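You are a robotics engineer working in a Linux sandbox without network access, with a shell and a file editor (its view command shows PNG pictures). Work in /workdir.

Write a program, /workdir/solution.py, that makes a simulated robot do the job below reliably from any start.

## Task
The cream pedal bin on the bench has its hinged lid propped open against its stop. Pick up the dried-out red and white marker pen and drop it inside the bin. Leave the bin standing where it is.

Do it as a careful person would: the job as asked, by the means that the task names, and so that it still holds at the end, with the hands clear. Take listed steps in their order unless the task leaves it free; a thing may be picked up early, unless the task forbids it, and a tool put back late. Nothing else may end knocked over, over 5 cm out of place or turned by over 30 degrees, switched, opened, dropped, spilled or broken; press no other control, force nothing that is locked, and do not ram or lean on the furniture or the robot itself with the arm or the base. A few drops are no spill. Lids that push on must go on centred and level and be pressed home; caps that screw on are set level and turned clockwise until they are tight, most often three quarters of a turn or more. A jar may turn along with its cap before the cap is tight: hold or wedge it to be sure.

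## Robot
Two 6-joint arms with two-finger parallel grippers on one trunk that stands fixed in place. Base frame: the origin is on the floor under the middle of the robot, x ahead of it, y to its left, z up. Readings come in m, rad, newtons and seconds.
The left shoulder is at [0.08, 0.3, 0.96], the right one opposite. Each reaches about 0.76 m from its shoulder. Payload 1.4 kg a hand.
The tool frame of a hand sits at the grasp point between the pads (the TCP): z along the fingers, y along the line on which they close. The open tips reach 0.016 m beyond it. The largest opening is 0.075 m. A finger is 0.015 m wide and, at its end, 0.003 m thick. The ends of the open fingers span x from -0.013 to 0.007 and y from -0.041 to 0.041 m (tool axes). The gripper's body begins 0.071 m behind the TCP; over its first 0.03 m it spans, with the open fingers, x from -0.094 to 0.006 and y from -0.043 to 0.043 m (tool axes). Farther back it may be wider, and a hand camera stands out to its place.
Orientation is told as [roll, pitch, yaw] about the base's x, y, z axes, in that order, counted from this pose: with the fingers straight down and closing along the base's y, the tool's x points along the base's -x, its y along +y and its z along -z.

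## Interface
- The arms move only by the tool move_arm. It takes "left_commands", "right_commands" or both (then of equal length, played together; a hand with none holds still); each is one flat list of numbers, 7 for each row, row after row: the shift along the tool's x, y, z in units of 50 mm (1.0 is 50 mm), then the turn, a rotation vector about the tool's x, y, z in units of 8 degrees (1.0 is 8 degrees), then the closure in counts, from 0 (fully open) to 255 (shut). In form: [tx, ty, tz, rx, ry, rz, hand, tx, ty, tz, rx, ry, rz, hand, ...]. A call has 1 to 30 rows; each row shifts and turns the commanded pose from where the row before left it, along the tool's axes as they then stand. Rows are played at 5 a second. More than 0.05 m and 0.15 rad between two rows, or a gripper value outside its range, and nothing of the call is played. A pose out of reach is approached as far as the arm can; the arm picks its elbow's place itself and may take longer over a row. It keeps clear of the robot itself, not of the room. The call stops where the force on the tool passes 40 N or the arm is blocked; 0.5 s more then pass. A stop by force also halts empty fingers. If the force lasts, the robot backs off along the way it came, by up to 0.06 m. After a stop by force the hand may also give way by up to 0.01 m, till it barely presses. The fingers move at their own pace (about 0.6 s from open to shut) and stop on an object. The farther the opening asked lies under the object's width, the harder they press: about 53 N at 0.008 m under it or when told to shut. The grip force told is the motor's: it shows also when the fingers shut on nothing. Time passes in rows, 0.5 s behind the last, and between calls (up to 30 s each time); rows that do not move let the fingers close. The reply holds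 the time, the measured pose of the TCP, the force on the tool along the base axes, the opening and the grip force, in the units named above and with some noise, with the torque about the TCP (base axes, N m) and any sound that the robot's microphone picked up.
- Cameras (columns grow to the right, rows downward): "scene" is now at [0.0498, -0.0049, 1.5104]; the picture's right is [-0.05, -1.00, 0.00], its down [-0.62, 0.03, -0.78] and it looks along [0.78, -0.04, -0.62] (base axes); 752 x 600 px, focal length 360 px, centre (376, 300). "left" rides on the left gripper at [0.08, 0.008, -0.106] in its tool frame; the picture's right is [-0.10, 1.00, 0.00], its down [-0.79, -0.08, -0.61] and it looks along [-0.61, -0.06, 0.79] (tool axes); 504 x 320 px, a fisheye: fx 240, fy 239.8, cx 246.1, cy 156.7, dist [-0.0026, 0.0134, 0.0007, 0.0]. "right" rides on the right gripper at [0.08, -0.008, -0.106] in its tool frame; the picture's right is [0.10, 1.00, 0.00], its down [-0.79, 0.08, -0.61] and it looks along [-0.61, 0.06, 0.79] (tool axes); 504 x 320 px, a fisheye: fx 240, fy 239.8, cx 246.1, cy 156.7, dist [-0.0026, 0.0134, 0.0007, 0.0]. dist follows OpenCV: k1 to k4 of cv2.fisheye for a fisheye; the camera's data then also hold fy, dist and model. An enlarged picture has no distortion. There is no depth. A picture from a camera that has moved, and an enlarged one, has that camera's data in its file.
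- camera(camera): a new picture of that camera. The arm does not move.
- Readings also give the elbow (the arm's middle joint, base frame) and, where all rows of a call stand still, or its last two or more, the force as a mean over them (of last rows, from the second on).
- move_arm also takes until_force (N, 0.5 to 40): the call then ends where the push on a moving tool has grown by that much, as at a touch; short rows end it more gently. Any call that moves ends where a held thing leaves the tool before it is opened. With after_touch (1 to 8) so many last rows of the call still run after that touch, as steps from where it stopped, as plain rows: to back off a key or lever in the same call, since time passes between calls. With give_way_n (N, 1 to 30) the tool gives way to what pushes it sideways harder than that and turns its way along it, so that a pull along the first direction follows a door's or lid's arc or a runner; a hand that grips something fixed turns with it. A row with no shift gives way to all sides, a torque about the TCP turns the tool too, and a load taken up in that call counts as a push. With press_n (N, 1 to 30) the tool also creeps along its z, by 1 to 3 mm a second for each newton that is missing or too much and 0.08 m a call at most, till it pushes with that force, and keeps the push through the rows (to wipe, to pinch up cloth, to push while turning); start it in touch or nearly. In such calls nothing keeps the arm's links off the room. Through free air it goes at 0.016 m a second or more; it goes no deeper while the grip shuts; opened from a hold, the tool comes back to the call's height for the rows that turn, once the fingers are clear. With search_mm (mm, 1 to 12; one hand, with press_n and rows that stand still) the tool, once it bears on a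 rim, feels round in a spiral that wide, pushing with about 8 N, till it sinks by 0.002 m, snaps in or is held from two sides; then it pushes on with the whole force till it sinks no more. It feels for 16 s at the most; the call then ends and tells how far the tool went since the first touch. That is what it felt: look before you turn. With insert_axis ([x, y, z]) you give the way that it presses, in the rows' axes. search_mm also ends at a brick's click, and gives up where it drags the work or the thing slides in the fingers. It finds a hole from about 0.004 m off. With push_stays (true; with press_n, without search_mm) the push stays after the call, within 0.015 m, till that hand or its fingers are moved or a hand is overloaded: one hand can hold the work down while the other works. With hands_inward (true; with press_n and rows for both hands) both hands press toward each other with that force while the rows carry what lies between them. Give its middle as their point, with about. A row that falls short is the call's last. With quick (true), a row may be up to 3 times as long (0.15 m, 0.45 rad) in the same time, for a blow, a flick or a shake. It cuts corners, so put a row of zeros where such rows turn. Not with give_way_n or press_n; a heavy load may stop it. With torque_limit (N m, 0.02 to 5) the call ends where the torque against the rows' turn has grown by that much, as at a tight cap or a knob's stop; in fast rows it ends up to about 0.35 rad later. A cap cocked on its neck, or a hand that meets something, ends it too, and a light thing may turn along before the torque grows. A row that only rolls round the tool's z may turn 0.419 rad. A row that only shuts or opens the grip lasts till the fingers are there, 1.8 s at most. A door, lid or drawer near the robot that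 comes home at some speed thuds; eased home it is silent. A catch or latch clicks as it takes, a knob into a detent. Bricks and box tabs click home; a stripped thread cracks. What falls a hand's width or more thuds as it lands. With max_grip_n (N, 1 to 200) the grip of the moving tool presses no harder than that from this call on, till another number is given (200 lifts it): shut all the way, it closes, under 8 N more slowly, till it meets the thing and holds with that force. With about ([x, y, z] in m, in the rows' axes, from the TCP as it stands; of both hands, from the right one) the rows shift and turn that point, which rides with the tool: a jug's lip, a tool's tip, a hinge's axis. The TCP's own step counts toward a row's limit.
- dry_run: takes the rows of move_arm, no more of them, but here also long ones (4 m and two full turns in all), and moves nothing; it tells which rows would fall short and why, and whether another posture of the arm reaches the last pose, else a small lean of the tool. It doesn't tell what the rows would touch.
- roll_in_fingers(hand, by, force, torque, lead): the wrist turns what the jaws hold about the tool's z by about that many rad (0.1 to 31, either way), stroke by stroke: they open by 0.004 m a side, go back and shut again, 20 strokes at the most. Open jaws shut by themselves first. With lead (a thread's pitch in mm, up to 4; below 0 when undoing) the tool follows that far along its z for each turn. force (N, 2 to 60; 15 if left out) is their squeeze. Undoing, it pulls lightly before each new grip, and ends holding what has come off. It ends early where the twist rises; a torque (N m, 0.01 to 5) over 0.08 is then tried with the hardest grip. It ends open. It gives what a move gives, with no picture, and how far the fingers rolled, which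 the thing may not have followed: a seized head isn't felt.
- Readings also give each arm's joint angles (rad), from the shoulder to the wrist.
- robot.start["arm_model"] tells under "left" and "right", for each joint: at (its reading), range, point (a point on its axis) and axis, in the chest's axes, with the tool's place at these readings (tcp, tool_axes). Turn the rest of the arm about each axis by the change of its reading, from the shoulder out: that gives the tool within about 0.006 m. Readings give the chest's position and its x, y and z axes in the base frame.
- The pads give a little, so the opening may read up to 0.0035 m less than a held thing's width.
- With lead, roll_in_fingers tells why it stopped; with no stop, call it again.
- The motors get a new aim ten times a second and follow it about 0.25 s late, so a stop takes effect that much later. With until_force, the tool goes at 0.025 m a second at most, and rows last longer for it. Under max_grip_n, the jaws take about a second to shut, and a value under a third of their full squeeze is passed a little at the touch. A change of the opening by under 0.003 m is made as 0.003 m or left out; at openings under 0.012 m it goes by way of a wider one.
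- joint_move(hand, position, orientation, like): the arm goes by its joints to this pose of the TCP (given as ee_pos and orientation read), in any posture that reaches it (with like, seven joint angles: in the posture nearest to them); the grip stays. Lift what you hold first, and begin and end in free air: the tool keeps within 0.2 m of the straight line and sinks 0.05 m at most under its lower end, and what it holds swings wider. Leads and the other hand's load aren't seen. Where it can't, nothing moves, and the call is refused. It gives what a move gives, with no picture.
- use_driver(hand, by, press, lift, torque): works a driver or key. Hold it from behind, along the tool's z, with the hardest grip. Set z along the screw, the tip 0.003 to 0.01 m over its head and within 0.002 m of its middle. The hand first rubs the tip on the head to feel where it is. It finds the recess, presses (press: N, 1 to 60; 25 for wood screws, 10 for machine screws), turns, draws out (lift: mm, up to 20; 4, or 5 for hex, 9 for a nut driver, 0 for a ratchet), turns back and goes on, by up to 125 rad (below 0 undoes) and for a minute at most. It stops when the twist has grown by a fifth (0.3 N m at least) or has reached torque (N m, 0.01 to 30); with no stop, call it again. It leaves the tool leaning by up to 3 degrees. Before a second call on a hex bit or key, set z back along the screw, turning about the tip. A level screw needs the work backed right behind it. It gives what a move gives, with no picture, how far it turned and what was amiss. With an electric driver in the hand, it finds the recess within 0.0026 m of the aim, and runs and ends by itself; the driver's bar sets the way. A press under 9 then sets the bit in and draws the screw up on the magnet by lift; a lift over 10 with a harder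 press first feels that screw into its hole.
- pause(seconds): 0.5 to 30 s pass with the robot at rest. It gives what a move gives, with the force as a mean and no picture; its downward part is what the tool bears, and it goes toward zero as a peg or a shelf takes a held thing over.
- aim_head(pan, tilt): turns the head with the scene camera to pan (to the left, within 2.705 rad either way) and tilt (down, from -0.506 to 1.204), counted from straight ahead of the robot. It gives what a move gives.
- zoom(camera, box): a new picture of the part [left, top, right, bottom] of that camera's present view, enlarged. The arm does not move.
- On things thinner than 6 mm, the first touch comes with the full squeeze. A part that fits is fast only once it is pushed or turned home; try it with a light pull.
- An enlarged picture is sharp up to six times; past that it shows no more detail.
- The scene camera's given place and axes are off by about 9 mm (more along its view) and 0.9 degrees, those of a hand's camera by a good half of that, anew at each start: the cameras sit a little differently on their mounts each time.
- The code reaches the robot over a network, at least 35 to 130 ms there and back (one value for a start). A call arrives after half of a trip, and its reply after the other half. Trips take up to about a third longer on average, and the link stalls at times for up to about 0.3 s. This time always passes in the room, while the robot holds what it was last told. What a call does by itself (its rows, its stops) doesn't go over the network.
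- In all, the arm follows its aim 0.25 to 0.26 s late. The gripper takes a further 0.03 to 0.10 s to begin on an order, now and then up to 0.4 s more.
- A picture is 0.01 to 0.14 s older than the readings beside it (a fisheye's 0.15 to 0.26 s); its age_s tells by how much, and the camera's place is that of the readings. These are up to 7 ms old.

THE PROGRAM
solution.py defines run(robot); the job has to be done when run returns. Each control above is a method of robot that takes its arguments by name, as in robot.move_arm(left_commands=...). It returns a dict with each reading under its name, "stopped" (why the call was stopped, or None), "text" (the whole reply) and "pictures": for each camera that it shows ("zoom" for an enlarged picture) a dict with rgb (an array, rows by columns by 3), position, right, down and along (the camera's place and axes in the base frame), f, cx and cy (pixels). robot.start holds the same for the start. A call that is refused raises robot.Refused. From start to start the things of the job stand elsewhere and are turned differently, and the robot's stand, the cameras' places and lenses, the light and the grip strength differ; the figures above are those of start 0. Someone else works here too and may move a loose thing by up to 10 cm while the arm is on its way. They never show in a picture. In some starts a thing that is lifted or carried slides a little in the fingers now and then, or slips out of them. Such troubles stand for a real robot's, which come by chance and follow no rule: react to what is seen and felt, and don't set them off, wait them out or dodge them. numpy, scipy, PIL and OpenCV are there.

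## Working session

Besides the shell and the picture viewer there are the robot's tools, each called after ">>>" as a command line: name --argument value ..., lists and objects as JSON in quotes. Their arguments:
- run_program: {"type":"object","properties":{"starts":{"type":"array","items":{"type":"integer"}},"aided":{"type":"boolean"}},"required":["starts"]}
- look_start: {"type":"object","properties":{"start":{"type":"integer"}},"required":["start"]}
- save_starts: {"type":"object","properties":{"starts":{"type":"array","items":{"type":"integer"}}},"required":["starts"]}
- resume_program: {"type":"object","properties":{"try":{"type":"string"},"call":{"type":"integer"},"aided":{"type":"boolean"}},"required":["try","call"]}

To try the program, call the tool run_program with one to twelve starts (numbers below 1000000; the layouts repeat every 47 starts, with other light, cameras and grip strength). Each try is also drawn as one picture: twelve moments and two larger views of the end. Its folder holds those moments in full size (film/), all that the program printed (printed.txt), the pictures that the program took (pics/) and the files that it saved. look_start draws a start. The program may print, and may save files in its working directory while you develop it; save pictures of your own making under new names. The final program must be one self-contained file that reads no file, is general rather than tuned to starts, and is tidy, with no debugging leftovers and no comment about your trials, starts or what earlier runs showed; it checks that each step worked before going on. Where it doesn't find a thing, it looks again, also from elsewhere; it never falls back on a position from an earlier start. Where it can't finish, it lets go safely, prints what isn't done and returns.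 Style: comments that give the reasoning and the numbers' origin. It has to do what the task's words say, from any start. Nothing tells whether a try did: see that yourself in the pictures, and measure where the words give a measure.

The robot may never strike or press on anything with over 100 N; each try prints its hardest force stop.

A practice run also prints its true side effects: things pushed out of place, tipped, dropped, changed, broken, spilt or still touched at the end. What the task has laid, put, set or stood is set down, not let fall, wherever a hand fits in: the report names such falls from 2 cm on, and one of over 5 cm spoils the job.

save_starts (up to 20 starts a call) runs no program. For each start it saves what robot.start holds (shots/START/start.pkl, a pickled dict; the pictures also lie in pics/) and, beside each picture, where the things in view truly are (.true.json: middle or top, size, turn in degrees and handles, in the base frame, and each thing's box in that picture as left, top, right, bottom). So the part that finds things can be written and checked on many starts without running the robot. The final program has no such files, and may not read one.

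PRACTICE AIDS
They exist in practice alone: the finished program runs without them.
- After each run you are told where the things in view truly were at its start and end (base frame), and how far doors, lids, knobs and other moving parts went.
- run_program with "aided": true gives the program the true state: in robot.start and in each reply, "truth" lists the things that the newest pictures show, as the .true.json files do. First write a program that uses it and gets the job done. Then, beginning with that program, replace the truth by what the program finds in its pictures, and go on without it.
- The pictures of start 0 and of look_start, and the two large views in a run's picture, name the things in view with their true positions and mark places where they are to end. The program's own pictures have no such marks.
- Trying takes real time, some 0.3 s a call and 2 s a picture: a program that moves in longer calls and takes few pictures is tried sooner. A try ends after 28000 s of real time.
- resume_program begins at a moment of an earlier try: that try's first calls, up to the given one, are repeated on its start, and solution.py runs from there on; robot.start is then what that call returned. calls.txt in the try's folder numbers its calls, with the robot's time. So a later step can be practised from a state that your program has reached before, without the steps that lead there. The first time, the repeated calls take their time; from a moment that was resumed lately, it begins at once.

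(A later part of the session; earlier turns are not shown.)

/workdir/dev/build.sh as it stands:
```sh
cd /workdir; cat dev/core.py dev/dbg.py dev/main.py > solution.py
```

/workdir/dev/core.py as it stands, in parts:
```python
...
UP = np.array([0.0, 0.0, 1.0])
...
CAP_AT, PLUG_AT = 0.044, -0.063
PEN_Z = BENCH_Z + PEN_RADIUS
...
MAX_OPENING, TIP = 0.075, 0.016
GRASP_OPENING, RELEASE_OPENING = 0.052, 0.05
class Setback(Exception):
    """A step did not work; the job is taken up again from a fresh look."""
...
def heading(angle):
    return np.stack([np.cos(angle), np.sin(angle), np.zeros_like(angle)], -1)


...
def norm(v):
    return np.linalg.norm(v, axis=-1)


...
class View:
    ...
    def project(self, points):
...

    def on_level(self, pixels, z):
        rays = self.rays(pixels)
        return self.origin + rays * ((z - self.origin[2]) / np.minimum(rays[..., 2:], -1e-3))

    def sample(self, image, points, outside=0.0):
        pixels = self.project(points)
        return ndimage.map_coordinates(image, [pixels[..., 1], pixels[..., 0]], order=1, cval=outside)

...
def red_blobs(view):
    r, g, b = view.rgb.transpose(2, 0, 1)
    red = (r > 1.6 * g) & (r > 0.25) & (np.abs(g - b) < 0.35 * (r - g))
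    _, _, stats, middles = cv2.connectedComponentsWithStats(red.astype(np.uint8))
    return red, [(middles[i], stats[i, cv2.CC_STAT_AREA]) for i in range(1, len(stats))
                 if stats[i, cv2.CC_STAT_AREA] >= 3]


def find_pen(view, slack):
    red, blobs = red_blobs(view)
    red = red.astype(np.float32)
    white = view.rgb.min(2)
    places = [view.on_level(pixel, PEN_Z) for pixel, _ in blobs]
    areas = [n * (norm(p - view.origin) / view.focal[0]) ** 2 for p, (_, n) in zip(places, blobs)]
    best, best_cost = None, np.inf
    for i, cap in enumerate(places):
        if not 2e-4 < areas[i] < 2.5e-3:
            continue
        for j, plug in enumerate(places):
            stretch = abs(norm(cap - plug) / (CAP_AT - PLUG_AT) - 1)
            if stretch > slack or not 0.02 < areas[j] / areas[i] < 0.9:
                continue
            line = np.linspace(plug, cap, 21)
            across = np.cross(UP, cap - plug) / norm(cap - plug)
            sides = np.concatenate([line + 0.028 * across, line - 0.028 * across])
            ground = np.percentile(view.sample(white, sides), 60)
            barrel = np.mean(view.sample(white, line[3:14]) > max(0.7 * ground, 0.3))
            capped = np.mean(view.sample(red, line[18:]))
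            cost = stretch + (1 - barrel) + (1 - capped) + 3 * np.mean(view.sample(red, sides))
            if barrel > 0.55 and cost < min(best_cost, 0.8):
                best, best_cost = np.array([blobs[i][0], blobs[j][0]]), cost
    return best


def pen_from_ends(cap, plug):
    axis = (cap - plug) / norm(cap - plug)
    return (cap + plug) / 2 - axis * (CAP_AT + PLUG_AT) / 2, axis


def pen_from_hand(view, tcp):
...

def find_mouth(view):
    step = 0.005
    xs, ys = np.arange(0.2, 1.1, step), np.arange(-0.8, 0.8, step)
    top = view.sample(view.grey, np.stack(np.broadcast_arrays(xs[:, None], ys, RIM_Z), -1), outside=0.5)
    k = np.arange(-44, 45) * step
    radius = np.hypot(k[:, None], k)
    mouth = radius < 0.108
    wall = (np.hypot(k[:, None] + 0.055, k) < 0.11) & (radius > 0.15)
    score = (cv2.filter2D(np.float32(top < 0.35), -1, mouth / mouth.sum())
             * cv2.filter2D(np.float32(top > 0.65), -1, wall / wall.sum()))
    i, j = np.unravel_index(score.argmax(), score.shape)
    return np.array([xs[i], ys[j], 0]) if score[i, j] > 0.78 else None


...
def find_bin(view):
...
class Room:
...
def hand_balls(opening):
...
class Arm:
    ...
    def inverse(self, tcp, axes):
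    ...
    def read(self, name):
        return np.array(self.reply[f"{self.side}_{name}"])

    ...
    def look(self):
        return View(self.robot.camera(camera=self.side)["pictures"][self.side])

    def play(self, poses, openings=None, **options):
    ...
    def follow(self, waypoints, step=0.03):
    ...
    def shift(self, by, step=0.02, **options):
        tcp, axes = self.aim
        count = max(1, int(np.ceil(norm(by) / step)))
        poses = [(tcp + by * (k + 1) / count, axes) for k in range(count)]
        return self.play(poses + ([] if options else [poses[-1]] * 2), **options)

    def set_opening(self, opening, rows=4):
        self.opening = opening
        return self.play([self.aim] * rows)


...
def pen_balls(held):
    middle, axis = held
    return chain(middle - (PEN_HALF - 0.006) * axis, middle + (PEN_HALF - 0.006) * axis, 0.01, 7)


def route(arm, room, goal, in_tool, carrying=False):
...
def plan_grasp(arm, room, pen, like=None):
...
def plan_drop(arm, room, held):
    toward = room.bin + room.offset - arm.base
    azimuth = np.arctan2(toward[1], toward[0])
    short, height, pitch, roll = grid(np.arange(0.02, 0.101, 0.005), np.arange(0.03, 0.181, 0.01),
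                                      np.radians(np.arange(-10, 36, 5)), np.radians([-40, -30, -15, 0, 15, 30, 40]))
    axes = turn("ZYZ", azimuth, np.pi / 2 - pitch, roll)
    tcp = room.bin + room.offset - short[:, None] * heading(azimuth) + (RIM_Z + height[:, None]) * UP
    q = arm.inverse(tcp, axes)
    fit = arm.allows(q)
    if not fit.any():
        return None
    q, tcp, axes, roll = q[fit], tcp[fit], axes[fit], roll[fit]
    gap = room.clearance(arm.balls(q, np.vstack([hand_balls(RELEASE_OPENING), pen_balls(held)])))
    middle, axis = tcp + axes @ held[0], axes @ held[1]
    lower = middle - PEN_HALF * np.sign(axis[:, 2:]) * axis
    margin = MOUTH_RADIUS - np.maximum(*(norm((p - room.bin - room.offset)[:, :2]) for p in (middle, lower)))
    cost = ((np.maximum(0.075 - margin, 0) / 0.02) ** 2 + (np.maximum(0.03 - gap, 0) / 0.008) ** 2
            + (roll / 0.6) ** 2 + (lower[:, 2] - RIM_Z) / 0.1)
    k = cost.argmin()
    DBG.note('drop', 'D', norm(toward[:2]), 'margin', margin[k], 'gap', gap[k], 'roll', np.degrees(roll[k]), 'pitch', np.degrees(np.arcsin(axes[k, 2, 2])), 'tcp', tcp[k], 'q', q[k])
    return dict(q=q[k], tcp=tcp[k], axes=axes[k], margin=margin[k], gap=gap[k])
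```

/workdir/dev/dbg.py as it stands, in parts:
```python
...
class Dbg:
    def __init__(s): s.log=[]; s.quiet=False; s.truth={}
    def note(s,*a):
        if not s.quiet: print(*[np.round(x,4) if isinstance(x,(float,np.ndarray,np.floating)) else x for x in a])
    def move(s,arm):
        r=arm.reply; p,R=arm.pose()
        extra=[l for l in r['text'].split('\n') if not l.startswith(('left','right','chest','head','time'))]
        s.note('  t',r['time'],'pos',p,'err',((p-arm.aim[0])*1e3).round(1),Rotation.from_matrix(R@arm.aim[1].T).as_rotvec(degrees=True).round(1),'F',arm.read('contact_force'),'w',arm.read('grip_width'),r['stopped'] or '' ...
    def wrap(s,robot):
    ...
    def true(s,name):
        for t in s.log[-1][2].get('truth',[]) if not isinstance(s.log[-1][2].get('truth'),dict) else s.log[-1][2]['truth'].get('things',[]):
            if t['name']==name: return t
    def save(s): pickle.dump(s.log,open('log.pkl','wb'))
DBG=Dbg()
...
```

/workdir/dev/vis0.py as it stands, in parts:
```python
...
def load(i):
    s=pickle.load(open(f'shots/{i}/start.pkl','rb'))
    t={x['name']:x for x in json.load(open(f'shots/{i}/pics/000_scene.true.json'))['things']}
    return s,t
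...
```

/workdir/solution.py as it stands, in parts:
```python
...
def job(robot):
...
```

View /workdir/start0/pics/000_scene.png

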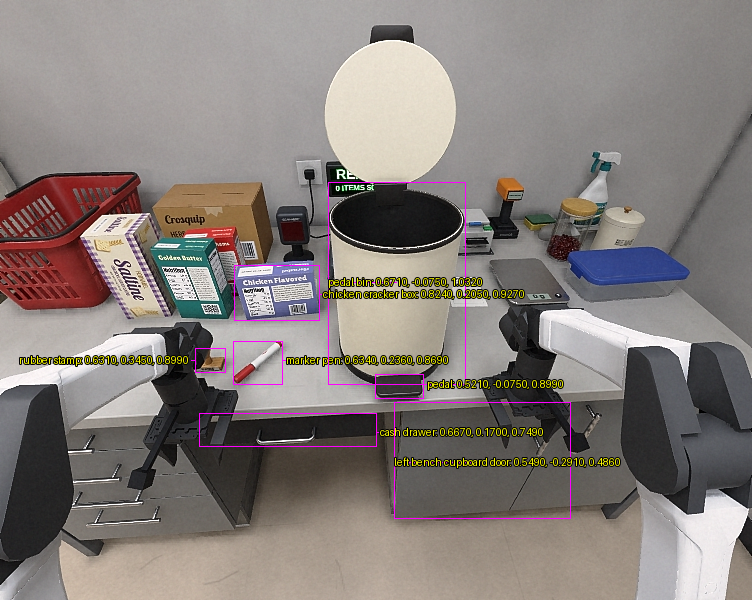

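View /workdir/dev/o.png

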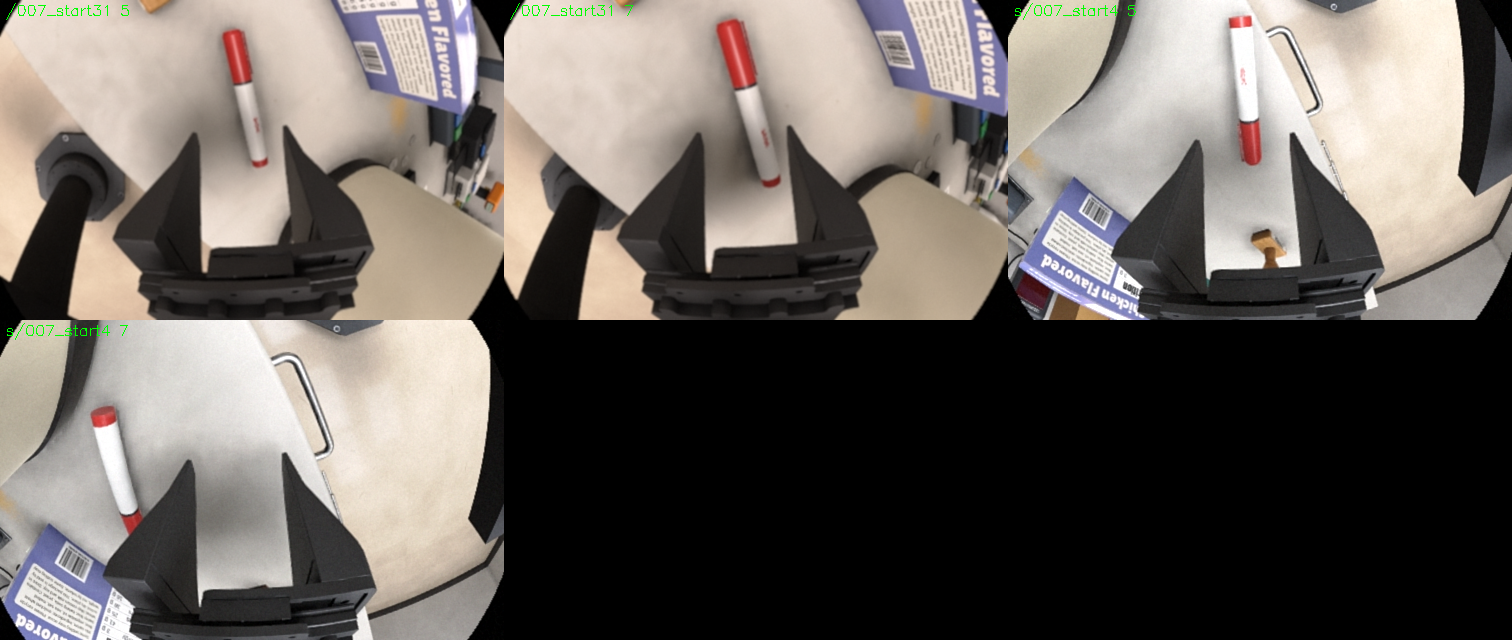

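```bash
cd /workdir && cat > dev/t6.py <<'EOF'
import pickle,sys
exec(open('dev/core.py').read()+open('dev/dbg.py').read())
log=pickle.load(open(sys.argv[1]+'/log.pkl','rb'))
r=log[int(sys.argv[2])][2]
p=list(r['pictures'].values())[0]
v=View(p)
red,blobs=red_blobs(v)
for px,n in blobs:
    pl=v.on_level(px,PEN_Z); print(px,n,pl,n*(norm(pl-v.origin)/v.focal[0])**2)
im=p['rgb'][:,:,::-1].copy(); m=im.copy(); m[red]=(0,255,0)
cv2.imwrite('dev/o2.png',cv2.resize(np.vstack([im,m]),None,fx=2,fy=2,interpolation=0))
print(find_pen(v,0.35))
EOF
python dev/t6.py runs/007_start31 7
```

```text
[232.0277  52.7646] 1661 [0.6595 0.1456 0.869 ] 0.0008317850672675432
[267.3333 182.2745] 102 [0.6191 0.0468 0.869 ] 7.162982287804118e-05
None
```

```bash
cd /workdir && cat >> dev/t6.py <<'EOF'
cap,plug=[v.on_level(px,PEN_Z) for px,n in blobs[:2]]
white=v.rgb.min(2)
line=np.linspace(plug,cap,21); across=np.cross(UP,cap-plug)/norm(cap-plug)
sides=np.concatenate([line+0.028*across,line-0.028*across])
print(v.sample(white,line)); print(v.sample(white,sides)); print(v.sample(np.float32(red),line))
print(np.stack([v.sample(v.rgb[...,c],line) for c in range(3)]))
EOF
python dev/t6.py runs/007_start31 7
```

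```text
[232.0277  52.7646] 1661 [0.6595 0.1456 0.869 ] 0.0008317850672675432
[267.3333 182.2745] 102 [0.6191 0.0468 0.869 ] 7.162982287804118e-05
None
[0.1717 0.7178 0.6821 0.6731 0.6811 0.689  0.7034 0.7237 0.7778 0.8294 0.8931 0.9804 1.0351 1.0874 1.1232 0.8739 0.6669 0.6867 0.689  0.7083 0.6883]
[0.6511 0.5874 0.5098 0.4272 0.4066 0.4036 0.4158 0.4509 0.4701 0.5049 0.5469 0.605  0.658  0.7074 0.7556 0.7693 0.8019 0.82   0.8691 0.8863 0.8879 0.2242 0.213  0.2066 0.2069 0.2059 0.2149 0.2264
 0.2704 0.7377 0.7962 0.8063 0.7851 0.8572 0.8811 0.9112 0.9297 0.9306 0.947  0.9591 0.9705 0.985 ]
[1.     0.     0.     0.     0.     0.     0.     0.     0.     0.     0.     0.     0.     0.     0.     0.     0.1697 0.0872 0.1367 0.0889 0.0303]
[[0.5251 0.7179 0.6821 0.6731 0.6811 0.689  0.7034 0.7237 0.7778 0.8294 0.8931 0.9804 1.0351 1.0874 1.1232 0.8739 1.0576 1.0757 1.089  1.1012 1.0868]
 [0.1774 0.7237 0.6998 0.6946 0.693  0.7045 0.718  0.7422 0.7974 0.8547 0.9187 1.0038 1.0628 1.1193 1.1586 0.8948 0.6669 0.6867 0.689  0.7083 0.6883]
 [0.1717 0.7444 0.7187 0.7128 0.7164 0.7242 0.7394 0.7695 0.8242 0.889  0.9602 1.0548 1.1135 1.1752 1.2186 0.9443 0.7079 0.7279 0.7288 0.7542 0.7325]]
```

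```bash
cd /workdir && python - <<'EOF'
import re
s=open('dev/core.py').read()
s=s.replace("""    red = (r > 1.6 * g) & (r > 0.25) & (np.abs(g - b) < 0.35 * (r - g))""","""    red = ((r > 1.6 * g) | (r - g > 0.28)) & (r > 0.25) & (np.abs(g - b) < 0.35 * (r - g))""")
s=s.replace("""            capped = np.mean(view.sample(red, line[18:]))""","""            capped = max(np.mean(view.sample(red, line[18:] + side * across)) for side in (-0.004, 0, 0.004))""")
open('dev/core.py','w').write(s)
EOF
python dev/t6.py runs/007_start31 7 | head -3; sh dev/build.sh
```

```text
[232.1417  53.1644] 1715 [0.6594 0.1454 0.869 ] 0.0008588472049400871
[267.3333 182.2745] 102 [0.6191 0.0468 0.869 ] 7.162982287804118e-05
[[232.1417  53.1644]
```

>>> run_program --starts '[31,4,0]' --aided true

```text
start 31: the program ran to its end; ended at 22 s after 10 calls; force stops 0; side effects: none; picture: runs/008_start31/film.png
truly, at the start (base frame, m): marker pen middle [0.644, 0.1, 0.869], turned 70.0 degrees; pedal bin middle [0.671, -0.175, 1.032], turned -90.0 degrees; pedal middle [0.521, -0.175, 0.899], turned to -0.0 degrees (shut 0.0, open 6.0); rubber stamp middle [0.631, 0.245, 0.899], turned -90.0 degrees; cash drawer middle [0.667, 0.07, 0.749], slid to 0.0 (shut 0.0, open 0.27); left bench cupboard door middle [0.549, -0.391, 0.486], turned to 0.0 degrees (shut 0.0, open 108.0); butter cracker box middle [0.828, 0.307, 0.966], turned 84.0 degrees
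truly, at the end (base frame, m): marker pen middle [0.749, 0.027, 0.87], turned 50.0 degrees; pedal bin middle [0.671, -0.175, 1.032], turned -90.0 degrees; pedal middle [0.521, -0.175, 0.899], turned to -0.0 degrees (shut 0.0, open 6.0); ink pad lid middle [0.833, -0.275, 0.876], turned to -0.0 degrees (shut 0.0, open 180.0); left bench cupboard door middle [0.549, -0.391, 0.486], turned to 0.0 degrees (shut 0.0, open 108.0); ink pad middle [0.834, -0.275, 0.865], turned -90.0 degrees; coin middle [0.82, -0.16, 0.861], turned 60.0 degrees
truly, parts that move: pedal turns from 0 (shut) to 6 (open) degrees: -0 at the start, -0 to -0 on the way, -0 at the end; cash drawer slides from 0 (shut) to 270 (open) mm: 0 at the start, 0 to 0 on the way, 0 at the end; left bench cupboard door turns from 0 (shut) to 108 (open) degrees: 0 at the start, 0 to 0 on the way, 0 at the end; flap turns from 0 (shut) to 170 (open) degrees: -0 at the start, -0 to -0 on the way, -0 at the end; flap turns from 0 (shut) to 170 (open) degrees: -0 at the start, -0 to -0 on the way, -0 at the end; flap turns from 0 (shut) to 170 (open) degrees: -0 at the start, -0 to -0 on the way, -0 at the end; flap turns from 0 (shut) to 170 (open) degrees: -0 at the start, -0 to -0 on the way, -0 at the end; void key slides from 0 (shut) to 3 (open) mm: -0 at the start, -0 to -0 on the way, -0 at the end
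  t 2.0 pos [0.3967 0.2997 0.97  ] err [ 0.1  0.4 -5.4] [0.  0.6 0.1] F [-0.9 -1.8 -2. ] w 0.075  
  t 5.0 pos [0.3041 0.5514 1.0014] err [ 0.2  0.3 -2.5] [-0.3  0.6  0.1] F [3.2 3.  1.6] w 0.075  
survey bin [ 0.6689 -0.1607  0.    ] pen (array([0.6441, 0.1159, 0.869 ]), array([0.3403, 0.9403, 0.    ])) true [0.671, -0.175, 1.032] [0.644, 0.1, 0.869]
edge 0.5089
grasp left along 0.0 pitch/lean/skew [-15.  21. -10.] gap 0.044 cost 3.4706 q [-0.4433  1.1695  0.5385  1.0486 -0.233   1.6461]
route gap 0.0459 ends 0.1273 0.0511 cost 0.2449 1.1359
  t 11.7 pos [0.6046 0.1129 0.9558] err [-1.6  1.6  7. ] [-0.6 -0.3  0.1] F [-1.3  0.4  0.3] w 0.052  
   pen (array([0.6409, 0.1051, 0.869 ]), np.float64(67.7)) true ([0.644, 0.1, 0.869], 70.0, 0)
grasp left along 0.0 pitch/lean/skew [-15.  21. -10.] gap 0.0441 cost 3.5209 q [-0.4587  1.1446  0.5879  1.0184 -0.2229  1.6714]
  t 14.0 pos [0.6208 0.1031 0.9175] err [-1.4 -0.5  9.3] [ 0.  -0.6  0.2] F [-1.2  0.1  1.2] w 0.052  
   pen (array([0.7454, 0.0332, 0.869 ]), np.float64(45.6)) true ([0.749, 0.027, 0.87], 50.0, 59)
MOVED LATE
  t 15.6 pos [0.6052 0.1036 0.9415] err [ 2.4  1.5 -7.3] [ 0.3  0.4 -0.1] F [ 6.6 -3.   0. ] w 0.052  
route gap 0.0505 ends 0.0647 0.1263 cost 0.2459 1.1246
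  t 22.1 pos [0.3056 0.5537 1.002 ] err [ 1.7  2.6 -1.9] [ 0.2  0.4 -0.2] F [2.6 3.5 2.2] w 0.052  
survey bin [ 0.6685 -0.1607  0.    ] pen (array([0.7541, 0.0439, 0.869 ]), array([0.6468, 0.7627, 0.    ])) true [0.671, -0.175, 1.032] [0.749, 0.027, 0.87]

start 4: the program ran to its end; ended at 19 s after 10 calls; force stops 0; side effects: none; picture: runs/008_start4/film.png
truly, at the start (base frame, m): marker pen middle [0.45, 0.083, 0.869], turned 66.0 degrees; pedal bin middle [0.571, -0.125, 1.032], turned -90.0 degrees; rubber stamp middle [0.531, 0.295, 0.899], turned -90.0 degrees; pedal middle [0.421, -0.125, 0.899], turned to -0.0 degrees (shut 0.0, open 6.0); cash drawer middle [0.567, 0.12, 0.749], slid to 0.0 (shut 0.0, open 0.27); butter cracker box middle [0.728, 0.357, 0.966], turned 84.0 degrees; chicken cracker box middle [0.724, 0.155, 0.927], turned 95.0 degrees; flap middle [0.724, 0.155, 0.994], turned to -0.0 degrees (shut 0.0, open 170.0); stock card middle [0.775, -0.36, 0.86], turned -93.0 degrees; flap middle [0.728, 0.357, 1.072], turned to -0.0 degrees (shut 0.0, open 170.0); left bench cupboard door middle [0.449, -0.341, 0.486], turned to 0.0 degrees (shut 0.0, open 108.0); graham cracker box middle [0.818, 0.327, 0.955], turned 94.0 degrees; saltine cracker box middle [0.766, 0.509, 0.983], turned -89.0 degrees; coin middle [0.79, -0.11, 0.861], turned 160.0 degrees; bench scale tare button middle [0.714, -0.605, 0.879], slid to -0.0 (shut 0.0, open 0.002)
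truly, at the end (base frame, m): marker pen middle [0.491, 0.172, 0.869], turned 66.0 degrees; pedal bin middle [0.571, -0.125, 1.032], turned -90.0 degrees; pedal middle [0.421, -0.125, 0.899], turned to -0.0 degrees (shut 0.0, open 6.0); rubber stamp middle [0.531, 0.295, 0.899], turned -90.0 degrees; stock card middle [0.775, -0.36, 0.86], turned -93.0 degrees; left bench cupboard door middle [0.449, -0.341, 0.486], turned to 0.0 degrees (shut 0.0, open 108.0); bench scale tare button middle [0.714, -0.605, 0.879], slid to -0.0 (shut 0.0, open 0.002); top bench drawer unit drawer middle [0.658, 0.64, 0.736], slid to 0.0 (shut 0.0, open 0.495)
truly, parts that move: pedal turns from 0 (shut) to 6 (open) degrees: -0 at the start, -0 to -0 on the way, -0 at the end; cash drawer slides from 0 (shut) to 270 (open) mm: 0 at the start, 0 to 0 on the way, 0 at the end; flap turns from 0 (shut) to 170 (open) degrees: -0 at the start, -0 to -0 on the way, -0 at the end; flap turns from 0 (shut) to 170 (open) degrees: -0 at the start, -0 to -0 on the way, -0 at the end; left bench cupboard door turns from 0 (shut) to 108 (open) degrees: 0 at the start, 0 to 0 on the way, 0 at the end; bench scale tare button slides from 0 (shut) to 2 (open) mm: -0 at the start, -0 to -0 on the way, -0 at the end; flap turns from 0 (shut) to 170 (open) degrees: -0 at the start, -0 to -0 on the way, -0 at the end; top bench drawer unit drawer slides from 0 (shut) to 495 (open) mm: 0 at the start, 0 to 0 on the way, 0 at the end
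  t 2.0 pos [0.3971 0.3    0.97  ] err [-1.3 -0.1 -5.4] [-0.1  0.8 -0. ] F [-0.2  0.5 -2. ] w 0.075  
  t 5.0 pos [0.3064 0.5514 1.0007] err [ 2.5  0.3 -3.2] [-0.5  0.7 -0.2] F [-0.9 -1.2 -1. ] w 0.075  
survey bin [ 0.5615 -0.1328  0.    ] pen (array([0.4463, 0.0764, 0.869 ]), array([0.4285, 0.9035, 0.    ])) true [0.571, -0.125, 1.032] [0.45, 0.083, 0.869]
edge 0.4115
grasp left along 0.0 pitch/lean/skew [0. 0. 0.] gap 0.0516 cost 0.2415 q [-0.4261  0.7294  1.2429  1.1692  0.     -1.554 ]
route gap 0.0542 ends 0.1315 0.0542 cost 0.2196 2.6377
  t 10.8 pos [0.4468 0.0765 0.955 ] err [0.5 0.1 4. ] [-0.1 -0.3 -0.1] F [-3.5  1.6 -0.6] w 0.0521  
   pen (array([0.4539, 0.0716, 0.869 ]), np.float64(64.8)) true ([0.45, 0.083, 0.869], 66.0, 0)
grasp left along 0.0 pitch/lean/skew [ 0. -3.  0.] gap 0.0599 cost 0.434 q [-0.4285  0.711   1.2731  1.1051  0.0006 -1.5596]
  t 13.0 pos [0.4517 0.0733 0.9012] err [-0.5  0.9 -5.4] [ 0.4  0.7 -0. ] F [ 4.4 -1.7 -0.6] w 0.0521  
   pen (array([0.4966, 0.1601, 0.869 ]), np.float64(63.2)) true ([0.491, 0.172, 0.869], 66.0, 0)
MOVED LATE
  t 14.5 pos [0.4495 0.0753 0.9417] err [-0.5  1.9 -9.8] [0.5 1.  0.1] F [ 0.  -0.5 -1.9] w 0.0521  
route gap 0.048 ends 0.0782 0.1263 cost 0.2159 2.3342
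  t 19.3 pos [0.304  0.5485 1.0008] err [ 0.1 -2.6 -3.1] [-0.4  0.5  0.2] F [3.3 2.7 2.3] w 0.0521  
survey bin [ 0.5615 -0.1329  0.    ] pen (array([0.4878, 0.1654, 0.869 ]), array([0.4287, 0.9034, 0.    ])) true [0.571, -0.125, 1.032] [0.491, 0.172, 0.869]

start 0: the program ran to its end; ended at 21 s after 10 calls; force stops 0; side effects: none; picture: runs/008_start0/film.png
truly, at the start (base frame, m): marker pen middle [0.634, 0.236, 0.869], turned 144.0 degrees; pedal bin middle [0.671, -0.075, 1.032], turned -90.0 degrees; rubber stamp middle [0.631, 0.345, 0.899], turned -90.0 degrees; pedal middle [0.521, -0.075, 0.899], turned to -0.0 degrees (shut 0.0, open 6.0); cash drawer middle [0.667, 0.17, 0.749], slid to 0.0 (shut 0.0, open 0.27); left bench cupboard door middle [0.549, -0.291, 0.486], turned to 0.0 degrees (shut 0.0, open 108.0); chicken cracker box middle [0.824, 0.205, 0.927], turned 95.0 degrees
truly, at the end (base frame, m): marker pen middle [0.572, 0.16, 0.869], turned 145.0 degrees; pedal bin middle [0.671, -0.075, 1.032], turned -90.0 degrees; pedal middle [0.521, -0.075, 0.899], turned to -0.0 degrees (shut 0.0, open 6.0); rubber stamp middle [0.631, 0.345, 0.899], turned -90.0 degrees; left bench cupboard door middle [0.549, -0.291, 0.486], turned to 0.0 degrees (shut 0.0, open 108.0)
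truly, parts that move: pedal turns from 0 (shut) to 6 (open) degrees: -0 at the start, -0 to -0 on the way, -0 at the end; cash drawer slides from 0 (shut) to 270 (open) mm: 0 at the start, 0 to 0 on the way, 0 at the end; left bench cupboard door turns from 0 (shut) to 108 (open) degrees: 0 at the start, 0 to 0 on the way, 0 at the end; flap turns from 0 (shut) to 170 (open) degrees: -0 at the start, -0 to -0 on the way, -0 at the end; flap turns from 0 (shut) to 170 (open) degrees: -0 at the start, -0 to -0 on the way, -0 at the end; flap turns from 0 (shut) to 170 (open) degrees: -0 at the start, -0 to -0 on the way, -0 at the end; flap turns from 0 (shut) to 170 (open) degrees: -0 at the start, -0 to -0 on the way, -0 at the end; flap turns from 0 (shut) to 170 (open) degrees: -0 at the start, -0 to -0 on the way, -0 at the end
  t 2.0 pos [0.3966 0.2972 0.9697] err [-0.1 -0.1 -5.8] [ 0.   0.9 -0.1] F [ 0.5 -0.3 -1.8] w 0.0749  
  t 5.0 pos [0.3055 0.5508 1.0022] err [ 1.6 -0.3 -1.7] [-0.2  0.6 -0. ] F [4.6 3.1 2.6] w 0.0749  
survey bin [ 0.6629 -0.0724  0.    ] pen (array([0.6303, 0.2382, 0.869 ]), array([-0.8137,  0.5812,  0.    ])) true [0.671, -0.075, 1.032] [0.634, 0.236, 0.869]
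edge 0.5029
grasp left along 0.0 pitch/lean/skew [25.  9.  0.] gap 0.033 cost 1.175 q [-0.1214  1.0149  0.7376  0.9332  0.0778  0.5157]
route gap 0.0334 ends 0.1355 0.0334 cost 0.2409 2.8001
  t 11.4 pos [0.5898 0.2467 0.9524] err [-3.1 -3.   4.9] [-0.3 -0.  -0.2] F [-7.4  0.6 -1.5] w 0.0521  
   pen (array([0.6235, 0.2453, 0.869 ]), np.float64(142.7)) true ([0.634, 0.236, 0.869], 144.0, 0)
grasp left along 0.0 pitch/lean/skew [25.  6.  0.] gap 0.0318 cost 1.2599 q [-0.0917  1.0116  0.7375  0.9669  0.1442  0.5507]
  t 13.7 pos [0.6054 0.2552 0.9134] err [-1.6  2.3  6.5] [ 0.3 -0.4 -0. ] F [-4.   0.2 -0.4] w 0.0521  
   pen (array([0.5703, 0.1737, 0.869 ]), np.float64(146.6)) true ([0.572, 0.16, 0.869], 145.0, 162)
MOVED LATE
  t 15.2 pos [0.589  0.2595 0.9396] err [-0.3 -1.5 -7.9] [0.3 0.5 0.1] F [ 1.  -1.5 -1.5] w 0.0521  
route gap 0.0378 ends 0.0378 0.1263 cost 0.1967 3.2572
  t 20.9 pos [0.3065 0.552  1.0016] err [ 2.6  0.9 -2.3] [-0.3 -0.1 -0.5] F [2.8 1.4 0.9] w 0.0521  
survey bin [ 0.6628 -0.0724  0.    ] pen (array([0.5699, 0.1625, 0.869 ]), array([-0.8302,  0.5575,  0.    ])) true [0.671, -0.075, 1.032] [0.572, 0.16, 0.869]
```

```bash
cd /workdir && python - <<'EOF'
import json,numpy as np,pickle
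R=[]
for i in range(36):
    t={x['name']:x for x in json.load(open(f'shots/{i}/pics/000_scene.true.json'))['things']}
    m=t['marker pen']; c=np.array(m['centre']); d=c[:2]-[0.06,0.3]; r=np.hypot(*d); az=np.degrees(np.arctan2(d[1],d[0]))
    b=t['pedal bin']['centre']
    R.append((r,i,c[:2],round((m['yaw']-az+90)%180-90),b[:2]))
for x in sorted(R,key=lambda x:x[0]): print(round(x[0],3),*x[1:])
s=pickle.load(open('shots/0/start.pkl','rb'))
for j in s['arm_model']['left']['joints'] if 'joints' in s['arm_model']['left'] else s['arm_model']['left'].items(): print(j)
EOF
```

```text
0.403 1 [0.463 0.3  ] -81 [0.519, 0.023]
0.406 10 [0.459 0.223] -16 [0.571, -0.075]
0.445 19 [0.49  0.186] 76 [0.621, -0.125]
0.446 4 [0.45  0.083] -85 [0.571, -0.125]
0.447 30 [0.498 0.21 ] -36 [0.621, -0.025]
0.451 34 [0.465 0.101] 51 [0.571, -0.175]
0.46 7 [0.462 0.076] 36 [0.521, -0.125]
0.478 28 [0.516 0.158] -77 [0.621, -0.125]
0.49 23 [0.541 0.208] -32 [0.59, -0.064]
0.491 12 [0.531 0.163] -67 [0.621, -0.125]
0.492 17 [0.541 0.198] -60 [0.621, -0.025]
0.495 15 [0.527 0.135] 19 [0.571, -0.075]
0.499 9 [0.525 0.12 ] -86 [0.621, -0.125]
0.501 33 [0.503 0.067] 44 [0.521, -0.125]
0.503 2 [0.54  0.151] -63 [0.621, -0.075]
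0.51 16 [0.53  0.101] -17 [0.621, -0.125]
0.517 21 [0.533 0.092] -82 [0.621, -0.125]
0.535 25 [0.591 0.235] -56 [0.64, -0.012]
0.536 18 [0.575 0.15 ] 20 [0.671, -0.125]
0.537 27 [0.512 0.01 ] 31 [0.543, -0.166]
0.54 3 [0.579 0.152] -86 [0.671, -0.075]
0.543 6 [0.598 0.23 ] 44 [0.621, -0.075]
0.543 26 [0.565 0.1  ] -16 [0.623, -0.13]
0.547 29 [0.591 0.169] 36 [0.671, -0.125]
0.549 24 [0.598 0.191] 35 [0.621, -0.125]
0.551 8 [0.593 0.162] -59 [0.62, -0.103]
0.555 20 [0.602 0.182] 87 [0.621, -0.125]
0.562 22 [0.54  0.008] 6 [0.621, -0.175]
0.563 14 [0.573 0.069] 44 [0.671, -0.125]
0.572 11 [0.616 0.165] 67 [0.633, -0.135]
0.575 32 [0.631 0.231] 38 [0.671, -0.075]
0.578 0 [0.634 0.236] -30 [0.671, -0.075]
0.579 35 [0.623 0.164] -61 [0.671, -0.125]
0.581 13 [0.615 0.127] 33 [0.671, -0.075]
0.591 5 [0.631 0.147] -30 [0.671, -0.125]
0.617 31 [0.644 0.1  ] 89 [0.671, -0.175]
('at', [0.00576, 0.46496, 0.0, 1.62839, 1.04807, 1.56626, -0.00367])
('range', [[-2.58309, 3.01942], [-1.53589, 2.05949], [0.0, 0.0], [0.03491, 3.05433], [-1.53589, 1.53589], [0.03491, 3.10669], [-2.05949, 2.05949]])
('point', [[0.06, 0.3, -0.0409], [0.08, 0.2999, 0.0], [0.08, 0.2999, 0.0], [0.1984, 0.2992, 0.236], [0.4406, 0.2978, 0.1657], [0.4801, 0.2976, 0.0917], [0.4406, 0.2977, 0.0564]])
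('axis', [[0.0, 0.0, -1.0], [0.0057, 1.0, 0.0], [0.0, 0.0, 0.0], [0.0057, 1.0, 0.0], [0.0057, 1.0, 0.0], [1.0, -0.0057, 0.0002], [-0.0002, 0.0046, 1.0]])
('slides', [False, False, False, False, False, False, False])
('tcp', [0.3967, 0.2975, -0.0746])
('tool_axes', [[-1.0, 0.0094, -0.0002], [0.0094, 0.9999, -0.0046], [0.0002, -0.0046, -1.0]])
```

```bash
cd /workdir && python - <<'EOF'
s=open('dev/core.py').read()

s=s.replace('''    def on_level(self, pixels, z):
        rays = self.rays(pixels)
        return self.origin + rays * ((z - self.origin[2]) / np.minimum(rays[..., 2:], -1e-3))
''','''    def on_level(self, pixels, z, normal=UP):
        rays = self.rays(pixels)
        return self.origin + rays * ((z - self.origin @ normal) / np.minimum(rays @ normal, -1e-3))[..., None]
''')
s=s.replace('''def find_pen(view, slack):''','''def find_pen(view, slack, level=PEN_Z, normal=UP):''')
s=s.replace('''    places = [view.on_level(pixel, PEN_Z) for pixel, _ in blobs]''','''    places = [view.on_level(pixel, level, normal) for pixel, _ in blobs]''')
s=s.replace('''            across = np.cross(UP, cap - plug) / norm(cap - plug)''','''            across = np.cross(normal, cap - plug) / norm(cap - plug)''')
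s=s.replace('''def find_mouth(view):''','''def pen_in_fingers(view, tcp, axes, held):
    middle, axis = held
    normal = np.cross(axis, [0, 1, 0])
    normal = -axes @ normal * np.sign(normal[2])
    pixels = find_pen(view, 0.4, (tcp + axes @ middle) @ normal, normal)
    if pixels is None:
        return None

    def pose(x):
        way = np.array([np.cos(x[0]), 0, np.sin(x[0])])
        return np.array([0, x[2], x[3]]) + x[1] * way, way

    def misfit(x):
        middle, way = pose(x)
        ends = tcp + (middle + np.outer([CAP_AT, PLUG_AT], way)) @ axes.T
        return np.r_[(view.project(ends) - pixels)[:, 1] / 3, (x - first) / [0.3, 0.03, 0.005, 0.003]]

    along = middle[0] / axis[0]
    first = np.array([np.arctan2(axis[2], axis[0]), along, 0, middle[2] - along * axis[2]])
    return pose(least_squares(misfit, first, x_scale=0.01).x)


def find_mouth(view):''')
open('dev/core.py','w').write(s)
EOF
cat > dev/main.py <<'EOF'


# ---------------------------------------------------------------- the job

PARKED = np.array([0.8, 0.2, 1.5, 1.15, 0.0, 0.0])


class Job:
    def __init__(self, robot):
        self.robot = robot
        self.arm = Arm(robot, "left")
        self.room = None
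        self.way_out = None

    def park(self):
        arm = self.arm
        if self.way_out is not None:
            arm.follow([self.way_out], step=0.02)
            self.way_out = None
        if self.room is None:
            arm.shift(0.09 * UP)
            arm.follow([PARKED])
        else:
            arm.follow(route(arm, self.room, PARKED, hand_balls(arm.opening)))

    def survey(self):
        view = View(self.robot.camera(camera="scene")["pictures"]["scene"])
        found = find_bin(view)
        if found is None:
            raise Setback("the bin was not found")
        middle, view = found
        pixels = find_pen(view, 0.2)
        pen = None if pixels is None else pen_from_ends(*view.on_level(pixels, PEN_Z))
        DBG.note('survey bin', middle[:2], DBG.err('pedal bin', middle), 'pen', pen and pen[0][:2], pen and DBG.err('marker pen', pen[0]))
        self.room = Room(view, middle, pen)
        return pen

    def sight(self, pen, tolerance):
        seen = pen_from_hand(self.arm.look(), self.arm.pose()[0])
        DBG.note('  sight', seen and seen[0][:2], seen and DBG.err('marker pen', seen[0]))
        if seen is None or norm(seen[0] - pen[0]) > tolerance:
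            raise Setback("the pen is no longer where it was seen")
        return seen

    def pick(self, pen):
        arm, room = self.arm, self.room
        grasp = plan_grasp(arm, room, pen)
        if grasp is None:
            raise Setback("no grasp reaches the pen")
        arm.opening = GRASP_OPENING
        arm.follow(route(arm, room, grasp["hover"], hand_balls(MAX_OPENING)))
        seen = self.sight(pen, 0.04)
        room.offset = (seen[0] - pen[0]) * [1, 1, 0]
        grasp = plan_grasp(arm, room, seen, like=grasp["q"])
        if grasp is None:
            raise Setback("no grasp reaches the pen")
        self.way_out = grasp["hover"]
        near = arm.inverse(grasp["tcp"] - 0.03 * grasp["axes"][:, 2], grasp["axes"])
        arm.follow([grasp["hover"], near], step=0.015)
        close = self.sight(seen, 0.015)
        target = grasp["tcp"] + (close[0] - seen[0]) * [1, 1, 0]
        arm.shift(target - 0.010 * UP - arm.aim[0], step=0.006)
        DBG.note('  over target', (arm.pose()[0] - target) * 1e3)
        self.sight(close, 0.02)
        sink = abs(grasp["axes"][2, 1]) * (GRASP_OPENING - 0.018) / 2
        tcp, axes = arm.aim
        arm.play([(tcp - sink * k / 4 * UP, axes) for k in (1, 2, 3, 4, 4, 4, 4, 4)],
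                 openings=[0.043, 0.035, 0.026, 0.018, 0, 0, 0, 0])
        self.check_grip()
        arm.follow([self.way_out], step=0.015)
        self.way_out = None
        return self.check_hold(grasp["held"])

    def check_grip(self):
        if not 0.011 < self.arm.read("grip_width") < 0.024:
            raise Setback("the pen is not in the fingers")

    def check_hold(self, held):
        self.check_grip()
        seen = pen_in_fingers(self.arm.look(), *self.arm.pose(), held)
        DBG.held(self, held, seen)
        return seen or held

    def deliver(self, held):
        arm, room = self.arm, self.room
        drop = plan_drop(arm, room, held)
        load = np.vstack([hand_balls(0.02), pen_balls(held)])
        arm.follow(route(arm, room, drop["back"], load, carrying=True))
        held = self.check_hold(held)
        self.way_out = drop["back"]
        arm.follow([drop["q"]], step=0.015)
        held = self.check_hold(held)
        DBG.drop(self, drop, held)
        arm.set_opening(RELEASE_OPENING, 6)

    def run(self):
        dropped = False
        for _ in range(6):
            try:
                self.park()
                pen = self.survey()
                if pen is None:
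                    if dropped:
                        return print("The pen is in the bin.")
                    raise Setback("the pen was not found")
                dropped = False
                self.deliver(self.pick(pen))
                dropped = True
            except Setback as why:
                print("Setback:", why)
                if self.arm.opening < RELEASE_OPENING:
                    self.arm.set_opening(RELEASE_OPENING)
        print("Not done")


def run(robot):
    robot = DBG.wrap(robot)
    try:
        Job(robot).run()
    finally:
        DBG.save()
EOF
python - <<'EOF'
s=open('/workdir/dev/core.py').read()
s=s.replace('''    return dict(q=q[k], tcp=tcp[k], axes=axes[k], margin=margin[k], gap=gap[k])''','''    back = arm.inverse(tcp[k] - 0.07 * heading(azimuth), axes[k])
    return dict(q=q[k], back=back, tcp=tcp[k], axes=axes[k], margin=margin[k], gap=gap[k])''')
open('/workdir/dev/core.py','w').write(s)
s=open('/workdir/dev/dbg.py').read()
s=s.replace('''    def save(s)''','''    def err(s,name,p):
        t=s.true(name); return t and ((p-t['centre'])[:2]*1e3).round(0)
    def held(s,job,held,seen):
        f=lambda h:h and ((h[0]*1e3).round(0),round(float(np.degrees(np.arctan2(h[1][2],h[1][0])))))
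        p,R=job.arm.pose(); t=s.true('marker pen'); h=seen or held
        s.note('  held',f(held),'->',f(seen),'w',job.arm.read('grip_width'),'true-read',t and ((t['centre']-p-R@h[0])*1e3).round(0))
    def drop(s,job,drop,held):
        job.robot.camera(camera='scene'); b=s.true('pedal bin'); t=s.true('marker pen')
        if b and t:
            plan=drop['tcp']+drop['axes']@held[0]-job.room.bin-job.room.offset; true=t['centre']-np.r_[b['centre'][:2],0]
            s.note('  DROP true from axis',norm(true[:2]).round(3),'err',((true-plan)*1e3).round(0),'offset',(job.room.offset[:2]*1e3).round(0))
    def save(s)''')
s=s.replace("s.note('  t',r['time']","if s.moves or r['stopped'] or extra: s.note('  t',r['time']").replace("s.quiet=False;","s.quiet=False; s.moves=False;")
open('/workdir/dev/dbg.py','w').write(s)
EOF
sed -i 's/s.moves=False/s.moves=True/' dev/dbg.py; sh dev/build.sh
```

```text
(no output)
```

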